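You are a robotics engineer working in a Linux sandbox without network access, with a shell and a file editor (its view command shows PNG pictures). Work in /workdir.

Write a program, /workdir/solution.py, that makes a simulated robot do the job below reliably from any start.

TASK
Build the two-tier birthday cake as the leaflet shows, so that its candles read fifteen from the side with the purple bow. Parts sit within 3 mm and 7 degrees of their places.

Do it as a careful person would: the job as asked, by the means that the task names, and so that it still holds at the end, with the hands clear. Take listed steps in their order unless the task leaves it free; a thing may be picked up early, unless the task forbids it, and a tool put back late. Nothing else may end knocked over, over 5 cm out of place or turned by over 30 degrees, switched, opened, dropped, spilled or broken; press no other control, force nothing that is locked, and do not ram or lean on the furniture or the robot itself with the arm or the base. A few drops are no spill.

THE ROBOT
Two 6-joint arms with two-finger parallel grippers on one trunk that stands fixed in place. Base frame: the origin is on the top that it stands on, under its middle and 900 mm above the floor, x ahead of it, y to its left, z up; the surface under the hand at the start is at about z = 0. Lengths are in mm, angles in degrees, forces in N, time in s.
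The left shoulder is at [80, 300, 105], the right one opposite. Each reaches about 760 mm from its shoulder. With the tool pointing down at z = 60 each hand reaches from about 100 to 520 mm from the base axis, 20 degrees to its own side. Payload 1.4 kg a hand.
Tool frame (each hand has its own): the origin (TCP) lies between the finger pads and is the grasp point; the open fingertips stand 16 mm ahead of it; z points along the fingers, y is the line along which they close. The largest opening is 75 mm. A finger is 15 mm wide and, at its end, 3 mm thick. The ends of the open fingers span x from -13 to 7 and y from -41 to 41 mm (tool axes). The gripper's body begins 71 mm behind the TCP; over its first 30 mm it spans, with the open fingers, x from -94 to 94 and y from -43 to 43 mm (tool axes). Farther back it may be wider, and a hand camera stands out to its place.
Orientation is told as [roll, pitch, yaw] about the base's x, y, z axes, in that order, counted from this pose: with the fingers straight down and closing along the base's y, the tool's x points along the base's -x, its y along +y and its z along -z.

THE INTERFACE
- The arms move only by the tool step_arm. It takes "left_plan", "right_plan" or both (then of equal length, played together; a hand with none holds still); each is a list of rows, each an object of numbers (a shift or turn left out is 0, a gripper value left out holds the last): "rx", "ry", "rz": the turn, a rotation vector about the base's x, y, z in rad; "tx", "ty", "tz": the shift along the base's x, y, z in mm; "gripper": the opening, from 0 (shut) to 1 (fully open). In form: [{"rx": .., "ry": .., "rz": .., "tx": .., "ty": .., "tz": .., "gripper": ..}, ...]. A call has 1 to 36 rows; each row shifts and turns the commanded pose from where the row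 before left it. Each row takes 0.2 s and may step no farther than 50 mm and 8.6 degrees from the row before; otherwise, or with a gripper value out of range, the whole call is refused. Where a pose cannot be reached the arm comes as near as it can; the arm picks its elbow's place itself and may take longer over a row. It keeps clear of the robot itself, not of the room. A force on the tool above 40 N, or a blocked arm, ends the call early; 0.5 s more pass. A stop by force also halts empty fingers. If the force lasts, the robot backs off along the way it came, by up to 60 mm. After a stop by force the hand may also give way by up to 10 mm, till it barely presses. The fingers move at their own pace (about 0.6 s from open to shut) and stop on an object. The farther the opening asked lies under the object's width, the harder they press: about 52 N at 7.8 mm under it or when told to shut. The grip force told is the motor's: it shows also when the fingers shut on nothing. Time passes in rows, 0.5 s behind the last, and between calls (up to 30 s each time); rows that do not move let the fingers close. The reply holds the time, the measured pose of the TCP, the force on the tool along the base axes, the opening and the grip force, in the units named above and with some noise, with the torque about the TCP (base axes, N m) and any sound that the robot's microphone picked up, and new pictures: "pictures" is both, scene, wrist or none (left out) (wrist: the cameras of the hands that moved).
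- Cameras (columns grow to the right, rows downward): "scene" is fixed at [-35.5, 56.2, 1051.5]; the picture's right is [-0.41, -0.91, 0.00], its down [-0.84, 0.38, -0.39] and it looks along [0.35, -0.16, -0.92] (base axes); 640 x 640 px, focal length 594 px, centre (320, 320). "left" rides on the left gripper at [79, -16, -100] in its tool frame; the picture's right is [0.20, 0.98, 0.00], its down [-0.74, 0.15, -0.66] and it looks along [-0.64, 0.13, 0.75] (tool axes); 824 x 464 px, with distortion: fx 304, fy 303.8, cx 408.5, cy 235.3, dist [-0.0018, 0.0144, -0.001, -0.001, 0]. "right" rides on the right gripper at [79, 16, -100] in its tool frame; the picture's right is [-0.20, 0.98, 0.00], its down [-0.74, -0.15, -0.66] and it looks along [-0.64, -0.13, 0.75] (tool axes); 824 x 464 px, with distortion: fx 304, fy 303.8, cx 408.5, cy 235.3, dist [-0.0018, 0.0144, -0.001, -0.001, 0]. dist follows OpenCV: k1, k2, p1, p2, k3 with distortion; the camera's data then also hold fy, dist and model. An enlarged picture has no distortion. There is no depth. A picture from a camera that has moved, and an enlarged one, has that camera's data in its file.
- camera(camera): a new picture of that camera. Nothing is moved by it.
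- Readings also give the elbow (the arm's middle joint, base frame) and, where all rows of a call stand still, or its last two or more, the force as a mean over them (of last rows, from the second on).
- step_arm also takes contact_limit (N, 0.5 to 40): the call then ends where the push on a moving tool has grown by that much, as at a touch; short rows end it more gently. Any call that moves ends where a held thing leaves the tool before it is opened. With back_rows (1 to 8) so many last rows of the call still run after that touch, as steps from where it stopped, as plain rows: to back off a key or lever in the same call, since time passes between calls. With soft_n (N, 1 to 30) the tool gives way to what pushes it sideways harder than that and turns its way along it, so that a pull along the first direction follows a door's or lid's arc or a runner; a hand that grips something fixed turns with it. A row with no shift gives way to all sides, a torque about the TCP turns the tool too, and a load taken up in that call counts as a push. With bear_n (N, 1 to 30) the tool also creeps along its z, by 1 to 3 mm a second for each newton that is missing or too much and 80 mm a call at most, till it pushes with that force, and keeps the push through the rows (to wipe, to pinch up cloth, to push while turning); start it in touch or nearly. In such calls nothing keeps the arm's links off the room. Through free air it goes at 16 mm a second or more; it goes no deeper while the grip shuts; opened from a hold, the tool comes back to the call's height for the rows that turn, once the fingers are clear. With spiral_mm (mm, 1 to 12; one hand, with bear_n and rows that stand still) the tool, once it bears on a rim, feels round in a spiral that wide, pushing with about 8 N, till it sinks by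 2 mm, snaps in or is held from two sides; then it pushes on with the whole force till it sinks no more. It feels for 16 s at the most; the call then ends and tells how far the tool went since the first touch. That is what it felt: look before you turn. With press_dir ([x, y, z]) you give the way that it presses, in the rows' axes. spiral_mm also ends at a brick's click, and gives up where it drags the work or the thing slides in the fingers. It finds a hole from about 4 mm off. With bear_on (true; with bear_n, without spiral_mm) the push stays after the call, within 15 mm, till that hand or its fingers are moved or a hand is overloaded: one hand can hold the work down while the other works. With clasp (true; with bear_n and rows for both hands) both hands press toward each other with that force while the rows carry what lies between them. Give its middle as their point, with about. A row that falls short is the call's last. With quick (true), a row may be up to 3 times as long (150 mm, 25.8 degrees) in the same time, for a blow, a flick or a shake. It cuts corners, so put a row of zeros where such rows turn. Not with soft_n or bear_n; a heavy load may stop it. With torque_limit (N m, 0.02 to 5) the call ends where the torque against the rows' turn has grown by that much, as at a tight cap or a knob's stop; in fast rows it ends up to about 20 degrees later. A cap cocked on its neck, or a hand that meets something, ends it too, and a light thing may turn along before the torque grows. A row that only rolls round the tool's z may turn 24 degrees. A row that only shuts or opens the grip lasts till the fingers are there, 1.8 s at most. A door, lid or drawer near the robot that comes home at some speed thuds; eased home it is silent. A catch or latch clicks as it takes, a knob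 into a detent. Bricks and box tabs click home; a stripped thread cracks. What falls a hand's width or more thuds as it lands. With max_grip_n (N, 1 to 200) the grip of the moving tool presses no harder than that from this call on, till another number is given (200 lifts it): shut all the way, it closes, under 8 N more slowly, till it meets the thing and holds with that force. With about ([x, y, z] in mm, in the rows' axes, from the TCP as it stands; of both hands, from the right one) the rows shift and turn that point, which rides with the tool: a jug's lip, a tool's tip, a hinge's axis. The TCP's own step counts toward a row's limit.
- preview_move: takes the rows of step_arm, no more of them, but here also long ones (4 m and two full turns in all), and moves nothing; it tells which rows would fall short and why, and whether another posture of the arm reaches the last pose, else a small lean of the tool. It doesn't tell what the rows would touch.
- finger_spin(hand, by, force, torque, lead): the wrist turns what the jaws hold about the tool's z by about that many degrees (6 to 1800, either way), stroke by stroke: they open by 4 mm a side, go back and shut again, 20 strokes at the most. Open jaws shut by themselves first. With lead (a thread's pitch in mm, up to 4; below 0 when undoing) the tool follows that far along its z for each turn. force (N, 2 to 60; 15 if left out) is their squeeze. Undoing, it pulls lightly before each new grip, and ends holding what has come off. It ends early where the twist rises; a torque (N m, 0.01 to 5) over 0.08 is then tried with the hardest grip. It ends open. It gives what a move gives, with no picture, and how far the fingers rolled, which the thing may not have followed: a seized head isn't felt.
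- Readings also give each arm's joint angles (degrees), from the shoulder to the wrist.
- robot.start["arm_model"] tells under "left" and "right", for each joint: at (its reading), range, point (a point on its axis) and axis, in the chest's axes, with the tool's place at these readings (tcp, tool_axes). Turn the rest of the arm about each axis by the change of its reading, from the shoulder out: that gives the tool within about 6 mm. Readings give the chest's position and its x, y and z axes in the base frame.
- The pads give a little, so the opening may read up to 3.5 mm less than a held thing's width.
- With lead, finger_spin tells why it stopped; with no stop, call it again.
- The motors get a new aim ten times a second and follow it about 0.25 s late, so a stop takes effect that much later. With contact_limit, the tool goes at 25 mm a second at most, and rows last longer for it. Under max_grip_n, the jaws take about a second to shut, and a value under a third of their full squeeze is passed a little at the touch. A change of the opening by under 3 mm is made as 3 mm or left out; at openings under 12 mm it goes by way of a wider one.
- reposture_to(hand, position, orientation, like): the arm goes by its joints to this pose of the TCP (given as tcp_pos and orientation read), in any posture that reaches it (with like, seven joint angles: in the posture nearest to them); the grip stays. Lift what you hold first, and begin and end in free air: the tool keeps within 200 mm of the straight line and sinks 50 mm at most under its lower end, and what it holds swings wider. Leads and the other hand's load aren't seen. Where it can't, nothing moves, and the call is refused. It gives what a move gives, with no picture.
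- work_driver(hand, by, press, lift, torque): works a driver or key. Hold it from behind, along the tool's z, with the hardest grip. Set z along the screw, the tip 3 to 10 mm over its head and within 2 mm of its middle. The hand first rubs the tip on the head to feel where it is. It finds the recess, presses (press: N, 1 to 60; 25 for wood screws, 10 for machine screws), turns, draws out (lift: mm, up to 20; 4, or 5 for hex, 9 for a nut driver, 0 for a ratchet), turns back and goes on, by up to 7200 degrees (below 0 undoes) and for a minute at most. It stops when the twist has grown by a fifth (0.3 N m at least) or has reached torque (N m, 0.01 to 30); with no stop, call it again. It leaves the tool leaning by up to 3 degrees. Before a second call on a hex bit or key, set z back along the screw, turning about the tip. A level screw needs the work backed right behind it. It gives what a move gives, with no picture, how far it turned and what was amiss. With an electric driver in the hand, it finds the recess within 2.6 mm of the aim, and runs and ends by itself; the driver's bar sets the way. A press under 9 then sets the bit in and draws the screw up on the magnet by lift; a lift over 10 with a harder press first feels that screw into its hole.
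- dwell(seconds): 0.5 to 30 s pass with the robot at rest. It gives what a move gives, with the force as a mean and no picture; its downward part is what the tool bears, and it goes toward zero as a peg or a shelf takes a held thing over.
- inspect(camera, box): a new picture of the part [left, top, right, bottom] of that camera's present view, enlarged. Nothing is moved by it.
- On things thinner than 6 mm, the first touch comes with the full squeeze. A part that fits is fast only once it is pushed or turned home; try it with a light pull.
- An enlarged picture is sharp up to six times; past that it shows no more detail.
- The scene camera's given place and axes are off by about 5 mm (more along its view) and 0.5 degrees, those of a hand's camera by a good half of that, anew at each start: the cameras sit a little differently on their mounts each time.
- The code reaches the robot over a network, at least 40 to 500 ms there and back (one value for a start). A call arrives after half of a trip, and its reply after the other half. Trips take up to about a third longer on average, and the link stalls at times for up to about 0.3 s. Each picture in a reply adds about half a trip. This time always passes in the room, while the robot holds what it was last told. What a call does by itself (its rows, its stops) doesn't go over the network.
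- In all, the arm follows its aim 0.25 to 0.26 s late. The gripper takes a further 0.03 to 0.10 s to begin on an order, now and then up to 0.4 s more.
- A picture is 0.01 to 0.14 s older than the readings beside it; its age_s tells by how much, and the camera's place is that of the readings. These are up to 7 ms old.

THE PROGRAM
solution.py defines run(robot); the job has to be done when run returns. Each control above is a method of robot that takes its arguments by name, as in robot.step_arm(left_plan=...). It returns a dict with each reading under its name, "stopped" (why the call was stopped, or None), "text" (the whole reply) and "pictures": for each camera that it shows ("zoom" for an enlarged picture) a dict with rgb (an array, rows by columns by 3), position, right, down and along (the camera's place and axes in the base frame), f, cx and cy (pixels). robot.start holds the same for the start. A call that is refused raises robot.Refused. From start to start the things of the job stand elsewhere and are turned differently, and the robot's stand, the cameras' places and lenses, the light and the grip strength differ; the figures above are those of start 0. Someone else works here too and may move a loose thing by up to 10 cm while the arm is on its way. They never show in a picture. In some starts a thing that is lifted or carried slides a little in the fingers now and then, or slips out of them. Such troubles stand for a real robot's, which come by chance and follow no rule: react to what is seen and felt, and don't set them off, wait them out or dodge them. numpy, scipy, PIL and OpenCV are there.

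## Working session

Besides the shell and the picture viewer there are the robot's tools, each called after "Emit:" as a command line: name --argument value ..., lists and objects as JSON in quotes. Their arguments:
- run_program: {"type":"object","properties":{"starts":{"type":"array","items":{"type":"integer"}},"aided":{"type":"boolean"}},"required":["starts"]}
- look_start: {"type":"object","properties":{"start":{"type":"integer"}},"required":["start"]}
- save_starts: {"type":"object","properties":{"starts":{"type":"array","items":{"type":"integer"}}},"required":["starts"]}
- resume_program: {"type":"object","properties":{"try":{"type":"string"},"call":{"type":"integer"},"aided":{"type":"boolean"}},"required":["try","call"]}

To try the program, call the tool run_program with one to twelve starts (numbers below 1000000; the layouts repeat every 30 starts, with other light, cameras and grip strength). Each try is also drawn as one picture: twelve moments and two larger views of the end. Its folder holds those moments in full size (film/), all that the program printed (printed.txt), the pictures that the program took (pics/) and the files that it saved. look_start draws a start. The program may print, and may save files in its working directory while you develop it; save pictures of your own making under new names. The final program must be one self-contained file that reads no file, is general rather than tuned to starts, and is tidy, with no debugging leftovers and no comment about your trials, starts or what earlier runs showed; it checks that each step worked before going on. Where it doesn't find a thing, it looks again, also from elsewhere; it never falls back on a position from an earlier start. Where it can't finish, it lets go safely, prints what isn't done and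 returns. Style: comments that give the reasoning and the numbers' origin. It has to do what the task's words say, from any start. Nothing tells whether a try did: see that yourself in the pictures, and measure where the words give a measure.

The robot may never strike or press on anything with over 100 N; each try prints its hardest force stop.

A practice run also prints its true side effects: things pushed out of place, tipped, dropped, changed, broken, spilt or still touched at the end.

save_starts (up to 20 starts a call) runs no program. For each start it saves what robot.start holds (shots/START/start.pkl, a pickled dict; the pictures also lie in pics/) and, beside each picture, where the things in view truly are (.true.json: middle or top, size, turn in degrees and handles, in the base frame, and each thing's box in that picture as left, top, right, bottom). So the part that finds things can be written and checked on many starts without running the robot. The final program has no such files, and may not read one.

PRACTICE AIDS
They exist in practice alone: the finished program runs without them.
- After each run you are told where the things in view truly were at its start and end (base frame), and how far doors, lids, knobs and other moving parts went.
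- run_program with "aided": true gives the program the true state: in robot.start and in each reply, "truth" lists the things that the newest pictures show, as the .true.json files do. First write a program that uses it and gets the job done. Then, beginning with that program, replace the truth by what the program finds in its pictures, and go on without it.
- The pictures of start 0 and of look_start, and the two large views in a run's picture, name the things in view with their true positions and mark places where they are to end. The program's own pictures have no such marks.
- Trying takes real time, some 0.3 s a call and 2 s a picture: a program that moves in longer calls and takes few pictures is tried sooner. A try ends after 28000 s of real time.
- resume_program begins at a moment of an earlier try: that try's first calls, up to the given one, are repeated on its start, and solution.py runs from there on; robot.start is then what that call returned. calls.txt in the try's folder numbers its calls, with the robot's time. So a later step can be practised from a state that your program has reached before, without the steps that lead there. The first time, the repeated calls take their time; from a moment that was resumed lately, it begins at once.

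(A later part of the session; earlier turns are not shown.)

```bash
cd /workdir; cat src/e_plan.py src/e_take.py
```

```text
# ---------------------------------------------------------------- clearance and routes

def finger_spheres():
    sections, rows = np.array(FINGER_SECTIONS[::-1], float), [(-80, 12, -53, 13)]
    for z in (14.7, 9, 2, -7, -17, -29, -48):
        x0, x1, thick = (np.interp(z, sections[:, 0], sections[:, k]) for k in (1, 2, 3))
        count = int(np.ceil((x1 - x0 - thick) / max(thick, 7))) + 1
        rows += [(x, thick / 2, z, thick / 2) for x in np.linspace(x0 + thick / 2, x1 - thick / 2, count)]
    return np.array(rows)


# Spheres are rows (x, y, z, radius). Those away from the fingertips are drawn some mm too large.
FINGER_SPHERES = finger_spheres()
BODY_SPHERES = {hand: np.array([(x, y, -70, 20) for x in (-80, -56, -32, -9) for y in (-31, 0, 31)]
                               + [(-44, 0, z, 36) for z in (-105, -140, -175)] + [(87, -18 * s, -111, 27)]
                               + [(x, -7 * s, -113, 18) for x in (5, 30, 55)], float) for hand, s in SIDE.items()}
ALONG_LINKS = np.array([np.interp(np.r_[0.4:1:4j, 1.2:2:5j, 2.5, 3], range(4), row) for row in np.eye(4)]).T
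LINK_RADIUS = 48

# The robot's mast and the arms' feet, and the back of the table, which is crowded with the kitchen's things.
ROOM = Solids.of([Piece(np.vstack([circle(65, 0, 15), circle(65, 630, -87, -13)]))]
                 + [p for x, y, _ in BASE.values() for p in box((x - 38, x + 38), (y - 102, y + 102), (0, 58))]
                 + box((735, 1200), (-900, 900), (0, 450)) + box((530, 735), (-900, -200), (0, 170)))
MARGIN = 20          # in free moves: the arm trails its path by up to a degree, 9 mm at the hand
GRAZE = -1.5         # the least gap of all: the spheres stand out of the true fingers by about that
TRAVEL_COST = np.array([1.0, 1.0, 0.8, 0.6, 0.5, 0.4])
HOME = np.array([0, -10, 75, 75, 0, 0]) * DEG
PARK = {hand: np.array([35 * s, -30, 80, 75, 0, 0]) * DEG for hand, s in SIDE.items()}


def hand_spheres(hand, tool, width):
    """The middles (..., n, 3) and the radii of a gripper's spheres; width may be an array too."""
    local = np.vstack([FINGER_SPHERES, FINGER_SPHERES * (1, -1, 1, 1), BODY_SPHERES[hand]])
    side = np.repeat([0.5, -0.5, 0], [len(FINGER_SPHERES)] * 2 + [len(BODY_SPHERES[hand])])
    return apply(tool, local[:, :3] + (np.asarray(width)[..., None] * side)[..., None] * (0, 1, 0)), local[:, 3]


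def joint_room(q):
    """How far the nearest joint is from its limit. The elbow counts from 25 degrees short of straight."""
    return np.minimum(q - JOINT_MIN - np.array([0, 0, 10, 0, 0, 0]) * DEG, JOINT_MAX - q).min(-1)


class Space:
    """What one arm, with what it holds, has to keep clear of."""

    def __init__(self, world, hand, without=(), others=None):
        """others: the solids of the other arm, if it is not to be taken as it stands."""
        self.world, self.hand = world, hand
        held = [t for t in world.things if t.hand == hand]
        self.load = sum(MASS[t.shape] for t in held)
        self.held = np.vstack([np.zeros((0, 3))] + [apply(t.T, t.shape.skin) for t in held if t not in without])
        if others is None:
            others = [world.arm_solids(OTHER[hand], world.arms[OTHER[hand]])]
        self.solids = Solids.join([ROOM] + world.solids(list(without) + held) + others)

    def joints(self, tool):
        return self.world.readings_for(self.hand, tool, self.load)

    def gap(self, q, width, far=MARGIN + 5.0):
        """The least gap at readings q (n, 6); minus infinity where a joint is at its limit."""
        gaps, inside = np.full(len(q), -np.inf), joint_room(q) > 2 * DEG
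        if not inside.any():
            return gaps
        tool, points = self.world.chain_at(self.hand, q[inside], self.load)
        middles, radii = hand_spheres(self.hand, tool, np.broadcast_to(width, len(q))[inside])
        middles, radii = np.hstack([middles, apply(tool, self.held)]), np.r_[radii, np.ones(len(self.held))]
        # The hand against the arm's own foot and upper arm.
        own = np.hstack([points[:, :1] * (1, 1, 0.3), points[:, :1], (ALONG_LINKS @ points)[:, :3]])
        near = np.linalg.norm(middles[:, ::2, None] - own[:, None], axis=-1) - radii[::2, None] - LINK_RADIUS
        middles, radii = np.hstack([middles, ALONG_LINKS @ points]), np.r_[radii, np.full(len(ALONG_LINKS), LINK_RADIUS)]
        gaps[inside] = np.minimum(np.minimum(self.solids.gap(middles, radii, far), middles[..., 2] - radii).min(1),
                                  near.min((1, 2)))
        # A posture at which a move has failed counts as an obstacle some 8 degrees wide.
        for failed in self.world.shunned[self.hand]:
            gaps = np.minimum(gaps, 100 * (np.linalg.norm((q - failed) * TRAVEL_COST, axis=1) - 8 * DEG))
        return gaps


def route(space, width, start, goal, joints=lambda q: q, weights=TRAVEL_COST, lift=None):
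    """Clear straight legs between two states, by a lazily tested roadmap; None if there are none.

    The states are joint readings, unless `joints` makes readings of them. Detours are sought
    toward the state `lift`.
    """
    rng, ends = space.world.rng, np.array([start, goal])
    lift = np.r_[(start[0] + goal[0]) / 2, HOME[1:]] if lift is None else lift
    tight = np.minimum(space.gap(joints(ends), width), MARGIN)
    if tight[1] < GRAZE:
        return None
    tight[0] = max(tight[0], -30)

    def is_clear(states):
        # Near its ends a route may be as tight as they are.
        away = np.linalg.norm((states[:, None] - ends) * weights, axis=-1)
        return space.gap(joints(states), width) > np.minimum(MARGIN, (tight - 2 + 50 * away).min(1))

    nodes, lengths, tested = ends, np.zeros((0, 0)), set()
    for _ in range(6):
        every = np.linalg.norm((nodes[:, None] - nodes) * weights, axis=-1) + 0.15
        every[:len(lengths), :len(lengths)] = lengths
        lengths = every
        for _ in range(60):
            before, path = csgraph.dijkstra(lengths, indices=0, return_predecessors=True)[1], [1]
            while path[0] > 0:
                path.insert(0, before[path[0]])
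            if path[0] < 0:
                break
            for a, b in zip(path, path[1:]):
                if (a, b) not in tested and not is_clear(np.linspace(nodes[a], nodes[b], int(lengths[a, b] / 0.04) + 2)).all():
                    lengths[a, b] = lengths[b, a] = 0
                    break
                tested.add((a, b))
            else:
                return [joints(np.linspace(nodes[a], nodes[b], 60)) for a, b in zip(path, path[1:])]
        more = start + (goal - start) * np.clip(rng.uniform(-0.5, 1.5, (120, 1)), 0, 1)
        size = rng.uniform(0.15, 1, (120, 1))
        more += (lift - more) * size * rng.uniform(0, 1, more.shape) + 0.2 * size * rng.standard_normal(more.shape) / weights
        nodes = np.vstack([nodes, more[is_clear(more)][:25]])
    return None


def level_route(space, width, start, goal):
    """A route between two tool poses that turns the held thing about the vertical alone."""
    def joints(states):
        return space.joints(pose(states[:, :3], rot(2, states[:, 3]) @ start[:3, :3]))

    turn = goal[:3, :3] @ start[:3, :3].T
    turn = np.arctan2(turn[1, 0], turn[0, 0])
    for turn in (turn, turn - 2 * np.pi * np.sign(turn)):
        a, b = np.r_[start[:3, 3], 0], np.r_[goal[:3, 3], turn]
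        legs = route(space, width, a, b, joints, np.array([1 / 350] * 3 + [0.4]), np.r_[(a + b)[:2] / 2, b[2] + 30, turn / 2])
        if legs and np.abs(np.diff(np.vstack(legs), axis=0)).max() < 30 * DEG:
            return legs
    return None


def viewpoint(space, points, seen_from=(), distance=(190, 300), rise=(20, 60), blockers=None, facing=None):
    """Readings from which the hand's camera sees most of the points, and from a new side.

    Gives a few, the best first. facing: the points' normals, if they lie on a surface.
    """
    world, hand, rng, count = space.world, space.hand, space.world.rng, 4000
    middle, high, around = points.mean(0), rng.uniform(*rise, count) * DEG, rng.uniform(0, 2 * np.pi, count)
    outward = np.c_[np.cos(high) * np.cos(around), np.cos(high) * np.sin(around), np.sin(high)]
    away = rng.uniform(*distance, count)
    # The fingers fill the picture's lower middle, so the points go into its upper half.
    R = (frame(-outward, -UP) @ rot(2, rng.normal(0, 1.0, count)) @ rot(0, -rng.uniform(5, 22, count) * DEG)
         @ rot(1, rng.uniform(-25, 25, count) * DEG))
    cameras = pose(middle + outward * away[:, None], R)
    q = space.joints(cameras @ inv(world.mount(hand)))
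    cost = away / distance[0] + 0.35 * np.linalg.norm((q - world.arms[hand].q) * TRAVEL_COST, axis=1)
    for eye in seen_from:
        cost += 2 * np.abs(outward @ unit(eye - middle)) ** 3
    usable = np.flatnonzero(joint_room(q) > 6 * DEG)
    usable = usable[np.argsort(cost[usable])[:400]]
    usable = usable[space.gap(q[usable], world.arms[hand].width) > MARGIN]
    usable = np.r_[usable[:30], rng.permutation(usable[30:])[:40]]
    own = gripper_solids(hand, world.arms[hand].width, False).at(inv(world.mount(hand)))
    for k in usable:
        eye, local = cameras[k, :3, 3], apply(inv(cameras[k]), points)
        shown = ((np.abs(local[:, :2]) < local[:, 2:] * (1.2, 0.68)).all(1) & ~own.hide(np.zeros(3), local, 2)
                 & ~(blockers or space.solids).hide(eye, points, 1))
        cost[k] += 8 * (1 - np.mean(shown * (1 if facing is None else (facing * unit(eye - points)).sum(1) > 0.25)))
    return q[usable[np.argsort(cost[usable])[:4]]]
# ---------------------------------------------------------------- grips

MASS = {SMALL_CAKE: 0.46, PILLAR: 0.02, CROWN: 0.03, **dict.fromkeys([*ROSES.values(), *CANDLES.values()], 0.01)}
# How deep a part sinks into its seat.
SINKS = {SMALL_CAKE: SMALL_PEG, PILLAR: 32, CROWN: 40,
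         **dict.fromkeys(ROSES.values(), 24), **dict.fromkeys(CANDLES.values(), CANDLE_PEG)}
ALL_ROUND = np.arange(0, 360, 10)
# Where a shape is gripped: height on its axis, width there, turns about the axis, and a cost.
STATIONS = {
    PILLAR: [(89, 24, ALL_ROUND, 0), (68, 18, ALL_ROUND, 0), (56, 18, ALL_ROUND, 0.2), (16, 14, ALL_ROUND, 1)],
    SMALL_CAKE: [(85, 12, ALL_ROUND, 0)],
    CROWN: [(52, 31, ALL_ROUND, 0.5), (62, 36, ALL_ROUND, 1), (24, 19.2, ALL_ROUND, 0), (10, 19.2, ALL_ROUND, 0.5)],
    **dict.fromkeys(ROSES.values(), [(35, 30, ALL_ROUND, 0), (10, 5.1, ALL_ROUND, 1)]),
    CANDLES["candle 1"]: [(z, 12, (90, 270), cost) for z, cost in ((30, 0.5), (42, 0), (55, 0.3))]
    + [(37, 9.4, (0, 180), 1.5), (8, 3.6, (90, 270), 2)],
    CANDLES["candle 5"]: [(z, 12, (90, 270), cost) for z, cost in ((27, 0.5), (42, 0), (57, 0.3))]
    + [(32, 27, (0, 180), 1.5), (8, 3.6, (90, 270), 2)]}
SPARE = 14           # by so much the fingers open wider than the part: twice the hand's error, on each side
LET_GO = 7           # and by so much to let go of it
BACK = 35            # the straight way in and out: the fingertips' 16 mm and the widest part's half
HANDOVER_COST = 4.0  # about that of a grip with 2 mm of room: a hand-over is one more thing that may fail


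class Grips:
    """All ways to grip a shape. T[kind, spin] are the tool's poses in the shape's frame.

    Only a round shape has more than one spin: it may be put down at another than it was taken.
    """

    def __init__(self, T, width, cost):
        self.T, self.width, self.cost = np.array(T), np.array(width, float), np.array(cost, float)

    @staticmethod
    @functools.cache
    def of(shape, bold=False):
        """bold: a rose's head is nearly a ball, so the fingers may also close on it askew."""
        rows = []
        for (height, width, spins, cost), lean, back, skew in itertools.product(
                STATIONS[shape], range(-170, 181, 10), (2, 10), (0, -20, 20, -40, 40, -60, 60)):
            if skew and not (bold and shape in ROSES.values() and width > 10 and back > 2 and 30 <= abs(lean) <= 150):
                continue
            turn = rot(2, np.array(spins) * DEG) @ rot(1, lean * DEG) @ TOOL_DOWN @ rot(2, skew * DEG)
            T = pose((0, 0, height), turn) @ pose((1.5, 0, -back))
            # The fingers must shut on this station first, and pass the rest of the shape on their way in.
            shut = shape.solids.gap(*hand_spheres("left", T[0], width)).min()
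            way_in = T[0] @ pose(np.outer(range(0, -BACK, -7), UP))
            if shut > -0.8 and shape.solids.gap(*hand_spheres("left", way_in, width + SPARE)).min() > 3:
                # The small cake hangs safest where its dowel lies along the fingers.
                cost += back / 16 + abs(skew) / 20 + (lean / 25) ** 2 * (shape is SMALL_CAKE)
                rows += [(T, width, cost)] if shape.round else [(t[None], width, cost) for t in T]
        return Grips(*zip(*rows))

    @classmethod
    def present(cls, thing, width):
        """The grip that a part is held with. The holes' play lets it go in leaning by 3 degrees."""
        spins = rot(2, ALL_ROUND * DEG if thing.shape.round else np.zeros(1))
        leans = [np.eye(3)] + [rot(2, a) @ rot(0, 3 * DEG) @ rot(2, -a) for a in np.arange(0, 360, 60) * DEG]
        return cls([pose(R=lean @ spins) @ inv(thing.T) for lean in leans], [width] * 7, [0] + [1] * 6)


def tightness(gap):
    """The cost of a gap: nothing at 12 mm, 4 at 2 mm and 10 where it grazes."""
    return np.where(gap > GRAZE, 4 * ((12 - np.clip(gap, GRAZE, 12)) / 10) ** 3, np.inf)


def stance_cost(space, tool, width, spare, rises):
    """The cost of tool poses (..., 4, 4) that are entered along the fingers and left upward, or the reverse."""
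    shape, tool = tool.shape[:-2], tool.reshape(-1, 4, 4)
    width, alive, cost = np.broadcast_to(width, shape).ravel(), np.arange(len(tool)), np.full(len(tool), np.inf)
    gap, room = np.full(len(tool), 12.0), np.full(len(tool), 14 * DEG)
    for back, rise in [(0, 0), (BACK, 0), (BACK / 2, 0)] + [(0, rise) for rise in rises]:
        q = space.joints(shifted(tool[alive] @ pose((0, 0, -back)), rise * UP))
        gap[alive] = np.minimum(gap[alive], space.gap(q, width[alive] + spare * (rise == 0), 12))
        room[alive] = np.minimum(room[alive], joint_room(q))
        alive = alive[gap[alive] > GRAZE]
    cost[alive] = (tightness(gap) + 5 * (1 - room / (14 * DEG)) ** 2)[alive]
    return cost.reshape(shape)


def lift_height(shape, T):
    """How far a part is lifted straight up: a standing one may stick in a hole as deep as its peg."""
    return 18 + SINKS[shape] * (T[2, 2] > 0.9)


def pick_costs(world, hand, thing, grips, T, without=()):
    """The cost of each grip for lifting a part from pose T, or for laying it there."""
    space, rise = Space(world, hand, [thing, *without], []), lift_height(thing.shape, T)
    return stance_cost(space, T @ grips.T, grips.width[:, None], SPARE, (rise / 2, rise)) + grips.cost[:, None]


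def place_costs(world, hand, shape, grips, seat, extra=()):
    """The cost of each grip for lowering a part into its seat."""
    space = Space(world, hand, [t for t in world.things if t.hand], list(extra))
    space.load, tool, depth = MASS[shape], seat @ grips.T, SINKS[shape]
    # A push along the fingers is steadiest, and the camera sees the peg best from the side.
    eye = unit(apply(tool, CAMERA[hand][None, :3, 3])[..., 0, :] - seat[:3, 3])
    return (stance_cost(space, tool, grips.width[:, None], LET_GO, (depth / 2 + 4, depth + 18))
            + 1.2 * (1 + tool[..., 2, 2]) + np.abs(eye[..., 2]) ** 4 + grips.cost[:, None])


def crowding(hand, tools, widths, other, width, spare):
    """The cost of a hand's grips on a part that the other hand has with the grip `other`."""
    solids = Solids.join([gripper_solids(OTHER[hand], width + wider).at(other @ pose((0, 0, -back)))
                          for wider, back in ((0, 0), (spare, 0), (spare, 20))])
    gap = np.full(tools.shape[:2], 14.0)
    for back in (0, 15, 30):
        alive = np.nonzero(gap > 2)
        spheres = hand_spheres(hand, tools[alive] @ pose((0, 0, -back)), widths[alive[0]])
        gap[alive] = np.minimum(gap[alive], solids.gap(*spheres, 14).min(-1))
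    # Both arms' errors add up here, so the gap counts as 2 mm less.
    return tightness(np.where(gap > 2, gap - 2, -np.inf))


def ways_on(world, shape, grips, seat):
    """Yields the cost of getting a part to its seat, for each hand and each kind of grip.

    At first without a hand-over, then with one more allowed each time.
    """
    costs = {hand: place_costs(world, hand, shape, grips, seat).min(1) for hand in HANDS}
    yield costs
    for _ in range(0 if shape is SMALL_CAKE else 3):
        before, costs = costs, dict(costs)
        for hand in HANDS:
            left = before[OTHER[hand]].copy()
            for _ in range(10):
                k = left.argmin()
                if left[k] == np.inf:
                    break
                shared = crowding(hand, grips.T, grips.width + LET_GO, grips.T[k, 0], grips.width[k], SPARE).min(1)
                costs[hand] = np.minimum(costs[hand], left[k] + HANDOVER_COST + shared + grips.cost)
                # Grips much like this one would tell nothing new.
                left[np.linalg.norm(apply(grips.T[:, 0], [(0, 0, 0), (0, 0, -40), (0, 30, 0)])
                                    - apply(grips.T[k, 0], [(0, 0, 0), (0, 0, -40), (0, 30, 0)]), axis=-1).max(1) < 19] = np.inf
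        yield costs


class Plan:
    """The next thing to do with a part: which hand is to grip it how, and where it is to be then."""

    def __init__(self, cost=np.inf, thing=None, hand=None, grip=None, width=None, at=None):
        self.cost, self.thing, self.hand, self.grip, self.width, self.at = cost, thing, hand, grip, width, at


def cheapest(plans):
    return min(plans, key=lambda plan: plan.cost, default=Plan())


def best_grip(thing, hand, grips, costs, at=None):
    kind, spin = np.unravel_index(costs.argmin(), costs.shape)
    return Plan(costs[kind, spin], thing, hand, grips.T[kind, spin], grips.width[kind], at)


def plan_pick(world, things, seat, bold=False):
    """The best part and grip to begin the way to a seat with.

    bold: with grips askew too, and nudging other loose parts that lie in the fingers' way.
    """
    shape, best = things[0].shape, Plan()
    grips = Grips.of(shape, bold)
    picks = {(thing, hand): pick_costs(world, hand, thing, grips, thing.T) for thing in things for hand in HANDS}
    if bold:
        light = [t for t in world.things if t.shape in MASS and t.shape is not SMALL_CAKE and t.T[2, 3] < BIG_TOP / 2]
        picks = {(thing, hand): np.minimum(costs, pick_costs(world, hand, thing, grips, thing.T, light) + 8)
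                 for (thing, hand), costs in picks.items()}
    least = min(costs.min() for costs in picks.values())
    for count, onward in enumerate(ways_on(world, shape, grips, seat)):
        best = cheapest(best_grip(thing, hand, grips, costs + onward[hand][:, None]) for (thing, hand), costs in picks.items())
        if best.cost <= least + min(costs.min() for costs in onward.values()) + (count + 1) * (HANDOVER_COST + 1):
            break
    if shape is not SMALL_CAKE:
        return best
    # The small cake is too heavy to hand over, but it fits its stand at each quarter turn.
    for quarters in (1, 2, 3):
        turned = things[0].T @ pose(R=rot(2, quarters * np.pi / 2))
        there = {hand: pick_costs(world, hand, things[0], grips, turned) for hand in HANDS}
        then = HANDOVER_COST + min((there[hand] + onward[hand][:, None]).min() for hand in HANDS)
        best = cheapest([best] + [best_grip(things[0], hand, grips, picks[things[0], hand] + there[hand] + then, turned)
                                  for hand in HANDS])
    return best


def plan_meeting(world, thing, grips, onward):
    """Where the hands best meet, and how the other one takes the part, given its costs from there on."""
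    giver, taker, rng, best = thing.hand, OTHER[thing.hand], world.rng, Plan()
    given, width = inv(thing.T), world.arms[giver].width + 2
    kinds = np.flatnonzero(np.isfinite(onward))
    costs = (crowding(taker, grips.T[kinds], grips.width[kinds] + SPARE, given, width, LET_GO)
             + onward[kinds, None] + HANDOVER_COST)
    # The hands meet over the table's middle, in one of many random poses that suit both arms.
    spaces = {hand: Space(world, hand, [thing], []) for hand in HANDS}
    meetings = pose(rng.uniform((180, -260, 110), (430, 260, 380), (6000, 3)), Rotation.random(6000, random_state=rng).as_matrix())
    q = spaces[giver].joints(meetings @ given)
    meetings = meetings[(joint_room(q) > 8 * DEG) & (Space(world, giver, others=[]).gap(q, width) > MARGIN)]
    for k in np.argsort((costs + rng.uniform(0, 0.7, costs.shape)).ravel())[:60]:
        kind, spin = kinds[k // costs.shape[1]], k % costs.shape[1]
        cost, grip, wide = costs.ravel()[k], grips.T[kind, spin], grips.width[kind]
        if cost >= best.cost:
            continue
        at = meetings[joint_room(spaces[taker].joints(meetings @ grip)) > 8 * DEG][:40]
        extra = (stance_cost(spaces[giver], at @ given, width, LET_GO, ()) + at[:, 2, 3] / 300
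                 + stance_cost(spaces[taker], at @ grip, wide, SPARE, ()))
        for i in np.argsort(extra)[:3]:
            if cost + extra[i] < best.cost:
                arm = world.arm_solids(giver, ArmState(spaces[giver].joints(at[i] @ given), 0, width))
                if Space(world, taker, [thing], [arm]).gap(spaces[taker].joints(at[i, None] @ grip), wide)[0] > 1:
                    best = Plan(cost + extra[i], thing, taker, grip, wide, at[i])
    return best


def plan_held(world, thing, seat):
    """What to do with a held part: the grip as it is to stand on the seat, or a hand-over."""
    held, grips = Grips.present(thing, world.arms[thing.hand].width + 2), Grips.of(thing.shape)
    best = best_grip(thing, thing.hand, held, place_costs(world, thing.hand, thing.shape, held, seat))
    if thing.shape is not SMALL_CAKE and best.cost > 2 * HANDOVER_COST:
        for count, onward in enumerate(ways_on(world, thing.shape, grips, seat)):
            best = cheapest([best, plan_meeting(world, thing, grips, onward[OTHER[thing.hand]])])
            if best.cost < (count + 4) * HANDOVER_COST:
                break
    return best


def resting_place(world, thing):
    """A pose just above a free spot of the table, at which the hand can let a part go; or None."""
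    hand, rng, count = thing.hand, world.rng, 600
    turns = rot(2, rng.uniform(0, 2 * np.pi, count)) @ rot(1, rng.uniform(0, 1.2, count)) @ rot(2, rng.uniform(0, 2 * np.pi, count))
    T = pose(rng.uniform((200, -450, 0), (500, 450, 0), (count, 3)), turns @ TOOL_DOWN @ thing.T[:3, :3])
    T[:, 2, 3] = 3 - apply(T, thing.shape.corners)[..., 2].min(1)
    space, middle = Space(world, hand, [thing], []), (T @ thing.shape.middle)[:, :3, 3]
    cost = (stance_cost(space, T @ inv(thing.T), world.arms[hand].width, SPARE, (20, 40)) + middle[:, 2] / 5
            + tightness(space.solids.gap(middle, thing.shape.radius + 10)))
    return T[cost.argmin()] if cost.min() < np.inf else None
```

```bash
cd /workdir; cat src/f_move.py src/g_look.py
```

```text
# ---------------------------------------------------------------- moving

class Setback(Exception):
    """A step did not work. What follows is to look again and plan anew."""


class Astray(Setback):
    """A thing is not where or how it was thought to be."""

    def __init__(self, thing, message):
        super().__init__(message)
        self.thing = thing


# Measured by comparing aims with readings: a joint yields by SAG for each N m that its motor does
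# not expect, and stays put till its aim is ahead by FRICTION and 18 % of what its load would yield.
SAG = np.array([0.7, 0.7, 0.7, 1.8, 5.7, 5.7]) * DEG
FRICTION = np.array([0.35, 0.25, 0.28, 0.65, 0.6, 0.66]) * DEG
JOINT_SETS = [list(s) for n in (1, 2, 3, 6) for s in itertools.combinations(range(6), n)]


def tool_reading(reply, hand):
    R = Rotation.from_euler("xyz", reply[hand + "_orientation"], degrees=True).as_matrix()
    return pose(reply[hand + "_tcp_pos"], R @ TOOL_DOWN)


def steps_of(poses):
    """The shifts and turns, in the base's axes, that lead from each pose to the next."""
    turns = Rotation.from_matrix(poses[1:, :3, :3] @ poses[:-1, :3, :3].transpose(0, 2, 1)).as_rotvec()
    return np.hstack([np.diff(poses[:, :3, 3], axis=0), turns])


def rows_of(steps):
    return [dict(zip(("tx", "ty", "tz", "rx", "ry", "rz"), map(float, step))) for step in steps]


def rows_needed(steps):
    """In rows of 47 mm and 8.2 degrees: a little under the interface's limits."""
    return np.maximum(np.linalg.norm(steps[:, :3], axis=1) / 47, np.linalg.norm(steps[:, 3:], axis=1) / (8.2 * DEG))


class Arm:
    """One arm: it turns wanted joint readings into rows, and makes up for the joints' friction."""

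    def __init__(self, rig, hand):
        self.rig, self.hand, self.aim = rig, hand, tool_reading(rig.robot.start, hand)
        self.lead, self.travel, self.bias, self.squeeze = np.zeros(6), np.zeros(6), np.zeros(6), 0.0

    @property
    def load(self):
        return sum(MASS[t.shape] for t in self.rig.world.things if t.hand == self.hand)

    @property
    def state(self):
        return self.rig.world.arms[self.hand]

    @property
    def tool(self):
        return self.rig.world.tool(self.hand)

    def send(self, steps, width=None, **options):
        for first in range(0, len(steps), 36):
            rows = rows_of(steps[first:first + 36])
            if width is not None:
                rows[0]["gripper"] = float(np.clip(width / 75, 0, 1))
            reply = self.rig.robot.step_arm(**{self.hand + "_plan": rows}, **options)
            self.rig.read(reply)
            if reply["stopped"] or "out of reach" in reply["text"]:
                self.take_bearings(reply)
                raise Setback(f"the {self.hand} arm stopped: {reply['stopped'] or 'out of reach'}")

    def take_bearings(self, reply):
        """After a stop the aim is the measured pose. After a shortfall it has to be made so."""
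        self.aim, self.lead, self.bias = tool_reading(reply, self.hand), np.zeros(6), np.zeros(6)
        if not reply["stopped"]:
            self.rig.world.shunned[self.hand].append(self.state.q)
            with contextlib.suppress(self.rig.robot.Refused):
                self.rig.read(self.rig.robot.reposture_to(
                    hand=self.hand, position=reply[self.hand + "_tcp_pos"], orientation=reply[self.hand + "_orientation"],
                    like=reply[self.hand + "_joint angles"]))

    def follow(self, path, width=None, rest=1):
        """Goes through readings, a row for each, with each joint's aim ahead by its friction."""
        aims, before = [], self.state.q
        for q in path:
            self.lead = np.clip(self.lead + (q - before) / (0.1 * DEG), -1, 1)
            self.travel = np.clip(self.travel + (q - before) / (0.5 * DEG), -1, 1)
            weight = weight_torques(q, self.load)
            friction = FRICTION + 0.18 * SAG * np.abs(weight) + self.bias
            aim = q + friction * self.lead - SAG * (weight - 0.96 * weight_torques(q, 0))
            aims.append(np.clip(aim, JOINT_MIN + DEG, JOINT_MAX - DEG))
            before = q
        poses = np.concatenate([self.aim[None], forward(self.hand, np.array(aims))])
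        steps = steps_of(poses)
        parts = np.maximum(np.ceil(rows_needed(steps)), 1).astype(int)
        self.aim = poses[-1]
        self.send(np.vstack([np.repeat(steps / parts[:, None], parts, axis=0), np.zeros((rest, 6))]), width)

    def path_along(self, legs, pace=1.0):
        """A route's readings row by row, easing into and out of each leg so that no corner is cut."""
        path = []
        for leg in legs:
            count = max(1.5 * rows_needed(steps_of(forward(self.hand, leg))).max() * (len(leg) - 1),
                        np.abs(leg[-1] - leg[0]).max() / (8 * DEG))
            u = np.linspace(0, 1, int(count / pace) + 3)[1:]
            at = (u - 0.5 * np.sin(2 * np.pi * u) / (2 * np.pi)) * (len(leg) - 1)
            path.append(np.array([np.interp(at, range(len(leg)), joint) for joint in leg.T]).T)
        return np.vstack(path)

    def may_follow(self, path):
        """Asks the robot, which has its own idea of how near an arm may come to the rest of it."""
        path = path[np.linspace(0, len(path) - 1, min(len(path), 36)).astype(int)]
        rows = rows_of(steps_of(np.concatenate([self.aim[None], forward(self.hand, path)])))
        try:
            short = re.search(r"fall short: row (\d+)", self.rig.robot.preview_move(**{self.hand + "_plan": rows})["text"])
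        except self.rig.robot.Refused:
            return True
        if short:
            self.rig.world.shunned[self.hand].append(path[int(short[1]) - 1])
        return not short

    def readings_for(self, tool):
        """The readings at a nearby pose of the tool, with the play that the way there takes up."""
        world, q = self.rig.world, self.state.q
        for _ in range(2):
            q = world.readings_for(self.hand, tool, self.load,
                                   np.clip(self.travel + (q - self.state.q) / (0.5 * DEG), -1, 1), 1)
        return q

    def slide(self, goal, width=None, step=9.0, rest=1):
        """Takes the tool straight to a pose, `step` mm a row."""
        start = self.tool
        twist = to_twist(inv(start) @ goal)
        count = int(max(np.linalg.norm(twist[:3]), 200 * np.linalg.norm(twist[3:])) / step) + 1
        self.follow(self.readings_for(start @ from_twist(np.linspace(0, 1, count + 1)[1:, None] * twist)), width, rest=rest)

    def shift_joints(self, change):
        """Moves some joints a little. The others are eased off their friction, so that they stay."""
        wanted, moved = self.state.q + change, change != 0
        self.lead = np.where(moved, np.sign(change), 0.3 * self.lead)
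        self.follow([wanted])
        return (wanted - self.state.q) * np.sign(change)

    def effects(self, point):
        """6 x 6: how each joint shifts a point of the tool and turns the tool, in the base's axes."""
        return joint_twists(self.hand, self.rig.world.true_joints(self.hand, self.state), pose(apply(self.tool, point[None])[0]))

    def settle(self, goal, point, weights, within, tries):
        """Corrects the tool's pose till the weighted miss of a point on it is `within` of its goal.

        A joint that is moved lands some 0.2 degrees off, so the fewest that will do are moved.
        """
        for left in range(tries, -1, -1):
            miss = weights @ steps_of(np.array([self.tool @ pose(point), goal @ pose(point)]))[0]
            if np.linalg.norm(miss) < within or not left:
                return np.linalg.norm(miss)
            J, changes = weights @ self.effects(point), np.zeros((len(JOINT_SETS), 6))
            for change, joints in zip(changes, JOINT_SETS):
                change[joints] = np.linalg.solve(J[:, joints].T @ J[:, joints] + 100 * np.eye(len(joints)), J[:, joints].T @ miss)
            expected = ((changes @ J.T - miss) ** 2).sum(1) + (0.12 * DEG) ** 2 * (changes != 0) @ (J ** 2).sum(0)
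            short = self.shift_joints(changes[expected.argmin()])
            self.bias = np.clip(self.bias + 0.5 * short, -0.4 * DEG, 0.5 * DEG)

    def poke(self, goal, tip, lever, within):
        """Takes a held part's tip 6 mm past its goal at a hole's mouth, from 4 mm above.

        Only the shoulder makes that stroke, so that the other joints' friction keeps the aim
        true; its arc is allowed for. lever: how far from the tip a turn's error tells.
        """
        arc = self.effects(tip)[:3, 1]
        weights = np.diag([1, 1, 0.3, lever, lever, lever])
        weights[:2, 2] = -arc[:2] / arc[2]
        self.settle(shifted(goal, 4 * arc / arc[2]), tip, weights, within, 8)
        above = apply(self.tool, tip[None])[0, 2] - apply(goal, tip[None])[0, 2]
        self.shift_joints(np.eye(6)[1] * -(above + 6) / arc[2])

    def open_to(self, width):
        self.send(np.zeros((2, 6)), width)

    def shut(self, gently):
        """Grips. The small cake needs 4.5 N on its dowel, which is then 10 mm thick, and is dented from 7 N on.

        The limit on the force is passed at the touch, so the fingers come from close by, slowly, and
        are sent no farther than the cake bears. They then hold with two thirds of the last limit.
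        """
        if not gently:
            return self.send(np.zeros((6, 6)), 0, max_grip_n=25)
        self.open_to(15.5)
        for width, limit in ((8.7, 7), (None, 9.5)):
            self.send(np.zeros((2, 6)), width, max_grip_n=limit)
            self.rig.read(self.rig.robot.dwell(seconds=2.5))

    def holds(self):
        return self.state.width > 0.8 and self.squeeze > 1.5


class Rig:
    """Both arms with their cameras, and the filter that they feed."""

    def __init__(self, robot):
        self.robot, self.arms = robot, {}
        self.world = World({hand: ArmState(inverse(hand, tool_reading(robot.start, hand)), np.zeros(6),
                                           robot.start[hand + "_gripper_width"]) for hand in HANDS})
        self.arms = {hand: Arm(self, hand) for hand in HANDS}
        self.views = [View(hand, robot.start["pictures"][hand], self.world.arms) for hand in HANDS]

    def read(self, reply):
        for hand, arm in self.arms.items():
            arm.squeeze = reply[hand + "_finger_force"]
            self.world.arm_moved(hand, ArmState(inverse(hand, tool_reading(reply, hand)), arm.travel,
                                                reply[hand + "_gripper_width"], arm.load))

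    def picture(self, hand):
        # A row that stands still lets the arm come to rest, and gives readings along with the picture.
        reply = self.robot.step_arm(**{hand + "_plan": [{"tx": 0}]}, pictures="wrist")
        self.read(reply)
        self.views = self.views[-35:] + [View(hand, reply["pictures"][hand], self.world.arms)]
        return self.views[-1]

    def space(self, hand, extra=()):
        other = OTHER[hand]
        return Space(self.world, hand, others=[self.world.arm_solids(other, self.world.arms[other]), *extra])

    def go(self, hand, q, width=None, extra=(), ask=True):
        """Takes an arm to readings q by a clear route. With `ask`, the other arm makes way if need be."""
        arm = self.arms[hand]
        level = any(t.hand == hand and t.shape is SMALL_CAKE for t in self.world.things)
        wide, alone = max(arm.state.width, width or 0), Space(self.world, hand, others=list(extra))
        for attempt in range(4):
            if ask and (attempt or self.space(hand, extra).gap(q[None], wide)[0] < alone.gap(q[None], wide, MARGIN)[0] - 2):
                self.make_way(OTHER[hand], extra)
            space = self.space(hand, extra)
            legs = (level_route(space, wide, arm.tool, self.world.chain_at(hand, q, space.load)[0]) if level
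                    else route(space, wide, arm.state.q, q))
            if legs is not None and arm.may_follow(path := arm.path_along(legs, 0.5 if level else 1)):
                arm.bias = np.zeros(6)
                return arm.follow(path, width)
            if legs is None and (attempt or not ask):
                break
        raise Setback(f"no clear route for the {hand} arm")

    def make_way(self, hand, extra=()):
        if not any(t.hand == hand for t in self.world.things) and np.abs(self.world.arms[hand].q - PARK[hand]).max() > 5 * DEG:
            self.go(hand, PARK[hand], extra=extra, ask=False)
# ---------------------------------------------------------------- looking

# Postures (degrees) that show the table from many sides and with all joints well turned, so that
# the arms' errors can be told apart. They and the ways between them keep the hand above the
# height of the cakes, and away from the far side, where tall things stand.
SURVEY = {
    "right": [(26, -2, 106, 78, -65, 22), (43, 8, 80, 74, -19, 98), (14, -31, 110, 75, -52, 100), (-5, -48, 120, 78, -48, 61),
              (34, -37, 99, 76, 26, -49), (-9, -42, 79, 72, 39, -110), (-48, -5, 77, 72, -3, -109), (-10, -16, 83, 79, 54, -56)],
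    "left": [(-33, -46, 122, 79, 73, -42), (-34, -39, 82, 80, 56, -96), (-10, -13, 92, 81, 31, -88), (-16, -14, 67, 60, 5, -106),
             (21, 14, 48, 77, 5, -111), (-38, 14, 65, 79, -14, 6), (-40, -6, 61, 78, -32, 71), (-21, -20, 53, 68, 20, 110),
             (-10, 8, 74, 80, -46, 94), (13, 1, 91, 75, -42, 100), (3, -26, 91, 79, -59, 55)]}
PARTS = [*CANDLES.values(), *2 * list(ROSES.values()), *4 * [PILLAR], CROWN]
UNSEEN = Solids.of(box((150, 760), (-700, 700), (0, 112)))      # where parts may stand that are not yet found
FITS, FITS_WELL = 0.45, 0.6      # shares of an outline found: true poses reach the first, wrong ones seldom the second
ASTRAY = 135         # how far from its last place a part is sought first: it may have been moved by 100 mm


class Lookout:
    """Takes the pictures that keep the world's model true."""

    def __init__(self, rig):
        self.rig, self.world = rig, rig.world
        self.cake, self.ghosts = None, []

    def look(self, hand, *things):
        """Takes a picture and learns from it. Gives the share of each thing's outline found; nan if out of sight."""
        view = self.rig.picture(hand)
        for landmark in [self.cake, *self.world.named(*BOARDS.values())]:
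            if landmark not in things:
                self.world.measure(view, landmark, need=0.65)
        fits = [self.world.measure(view, thing, need=FITS) for thing in things]
        return [np.nan if lines is None else lines.share for lines in fits]

    def view_from(self, hand, points, seen_from=(), extra=(), without=(), **options):
        """Moves a hand's camera to where it sees the points; tells whether it got there."""
        if any(t.hand == hand for t in self.world.things):
            return False
        other = self.world.arm_solids(OTHER[hand], self.world.arms[OTHER[hand]])
        blockers = Solids.join(self.world.solids(without) + [other] + [s for s in extra if s is not UNSEEN])
        for q in viewpoint(self.rig.space(hand, extra), points, seen_from, blockers=blockers, **options)[:3]:
            with contextlib.suppress(Setback):
                self.rig.go(hand, q, 10, extra, ask=False)
                return True
        return False

    def survey(self):
        """Finds the big things and the arms' errors, then the bow and the parts."""
        def visit(hand, q, width=2):
            arm = self.rig.arms[hand]
            # A posture that is not quite reached gives as good a view.
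            with contextlib.suppress(Setback):
                arm.follow(arm.path_along([np.linspace(arm.state.q, q, 60)]), width)

        for hand in HANDS:
            # The fingers stay open on the way up: a part may be standing between them.
            visit(hand, HOME, None)
            self.rig.picture(hand)
            visit(hand, PARK[hand])
        for attempt in range(2):
            for hand, postures in SURVEY.items():
                visit(hand, HOME)
                # A second round raises the shoulder, which gives other views and only more clearance.
                for q in np.array(postures) * DEG - np.array([0, 8, 0, 0, 0, 0]) * DEG * attempt:
                    visit(hand, q)
                    self.rig.picture(hand)
                visit(hand, HOME)
                visit(hand, PARK[hand])
            self.cake = find_landmarks(self.world, self.rig.views)
            if self.cake:
                break
        else:
            raise Setback("the large cake is not to be seen")
        find_bottle(self.world, self.rig.views)
        find_small_cake(self.world, self.rig.views, (100, -620, 0), (520, 200, 24))
        self.find_bow()
        self.cover((110, -620), (400, -100), 3)
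        self.cover((150, -50), (690, 500), 3)
        self.find_missing(*TABLE)

    def cover(self, low, high, most, distance=(260, 400)):
        """Takes pictures of those places in a box that fewer than four views show, `most` at most."""
        points = np.stack(np.meshgrid(np.arange(low[0], high[0], 25), np.arange(low[1], high[1], 25), 24.0), -1).reshape(-1, 3)
        points[np.linalg.norm(points[:, :2] - self.cake.T[:2, 3], axis=1) < 100, 2] += BIG_TOP - 10
        points = points[Solids.join(self.world.solids() + [ROOM]).gap(points, 0) > 8]
        near = np.linalg.norm(points[:, None] - points, axis=-1) < 130
        eyes, seen, lack = [], [], np.full(len(points), 4.0)

        def count(view):
            camera = self.world.camera(view)
            eyes.append(camera[:3, 3])
            seen.append(view.shows(view.pixels(apply(inv(camera), points))) & ~self.world.blockers(view).hide(eyes[-1], points))
            np.maximum(lack - seen[-1], 0, out=lack)

        for view in self.rig.views:
            count(view)
        for _ in range(most):
            if (near @ lack ** 2).max(initial=0) < 30:
                return
            which = near[(near @ lack ** 2).argmax()] & (lack > 0)
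            before = [eye for eye, shown in zip(eyes, seen) if shown[which].mean() > 0.5]
            for hand in HANDS[::1 if points[which, 1].mean() > -60 else -1]:
                self.rig.make_way(OTHER[hand], [UNSEEN])
                if self.view_from(hand, points[which], before, [UNSEEN], distance=distance, rise=(35, 80)):
                    self.look(hand)
                    count(self.rig.views[-1])
                    which &= ~seen[-1]
                    break
            # What stays hidden must not use up all the pictures.
            lack[which] = np.maximum(lack[which] - 1, 0)

    def find_bow(self):
        """Turns the large cake's frame so that its x axis points at the bow."""
        for attempt in range(7):
            shares, seen = bow_shares(self.world, self.rig.views, self.cake)
            open_ = (shares > 0.05) | (seen < 0.6)
            if shares.max() > 0.4 or open_.sum() == 1:
                side = shares.argmax() if shares.max() > 0.4 else open_.argmax()
                self.world.reset(self.cake, self.cake.T @ pose(R=rot(2, side * np.pi / 2)), (0.7, 0.7, 0.2, 0.1, 0.1, 0.4))
                return
            # Of the sides that may have it, the one nearest to the robot is the easiest to see.
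            sides = [self.cake.T @ pose(R=rot(2, k * np.pi / 2)) for k in np.flatnonzero(open_ | ~open_.any())]
            side = sorted(sides, key=lambda T: T[0, 0])[attempt // 2 % len(sides)]
            hand = "left" if side[1, 0] > -0.5 else "right"
            if self.view_from(hand, apply(side, BOW * (1.03, 1.03, 1)), extra=[UNSEEN], facing=side[:3, 0], rise=(30, 65)):
                self.look(hand)
        raise Setback("the bow is not to be seen")

    def find_missing(self, low, high):
        """Looks in the present views for all parts that the model lacks, within a box."""
        if not self.world.named(SMALL_CAKE):
            find_small_cake(self.world, self.rig.views, (*low[:2], 0), (*high[:2], 24 if high[2] < 120 else 144))
        wanted = [shape for shape in dict.fromkeys(PARTS) for _ in range(PARTS.count(shape) - len(self.world.named(shape)))]
        likely = np.array([t.T[:3, :3] for t in self.world.named(BOARDS["right"], SMALL_CAKE)] or [np.eye(3)])
        return find_parts(self.world, self.rig.views, wanted, low, high, likely, self.ghosts) if wanted else []

    def seek(self, thing):
        """Forgets where a part was, and looks for it round there from several sides."""
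        middle = (self.world.where(thing) @ thing.shape.middle)[:3, 3]
        self.world.remove(thing)
        self.rig.views = []
        low, high = np.maximum(middle - ASTRAY, TABLE[0]), np.minimum(middle + ASTRAY, TABLE[1])
        low[2], high[2] = TABLE[0][2], 260 if np.linalg.norm(middle[:2] - self.cake.T[:2, 3]) < 150 else TABLE[1][2]
        self.cover(low, high, 6, (190, 320))
        found = self.find_missing(low, high)
        for part in found:
            part.enough = FITS
        if not any(part.shape is thing.shape for part in found):
            self.ghosts.append(middle)
            self.seek_everywhere()

    def seek_everywhere(self):
        self.rig.views = []
        self.cover(*TABLE, 22)
        self.find_missing(TABLE[0], (*TABLE[1][:2], 112))

    def gauge(self, thing, hands, spread_, *bases):
        """Measures how a held part sits in the fingers, with these hands' cameras."""
        world, views = self.world, []
        if not self.rig.arms[thing.hand].holds():
            raise Setback(f"the {thing.shape.name} has slipped out")
        for hand in hands:
            self.look(hand, *bases)
            views.append(self.rig.views[-1])
        if thing.shape is SMALL_CAKE:
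            # The whole cake narrows by as much as its 12 mm dowel does between the fingers.
            thing.looks = SMALL_CAKE.squeezed(thing.T[1, :3], min(world.arms[thing.hand].width / 12 + 0.02, 1))
        world.loosen(thing, spread_)
        fits = [(view, world.fit(view, thing)) for view in views]
        shares = [lines.share for _, lines in fits if lines is not None]
        if shares and np.mean(shares) >= FITS_WELL:
            for view in views:
                world.measure(view, thing, need=FITS)
            return True
        # It may have slid, or swung about the line along which the fingers close.
        held, tries = thing.T, []
        for swing in (0, 20, -20, 45, -45, 70, -70):
            world.reset(thing, pose(R=rot(1, swing * DEG)) @ held, (3.5, 9))
            fits = line_up(world, views, thing)[1]
            if fits:
                tries.append((np.mean([lines.share for _, lines in fits]) - 0.1 * (swing != 0), thing.T, fits))
        share, T, fits = max(tries, key=lambda t: t[0], default=(0, held, []))
        world.reset(thing, T if share >= FITS else held, (2, 5))
        for view, lines in fits * int(share >= FITS):
            world.measure(view, thing, lines.T, FITS)
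        return share >= FITS
```

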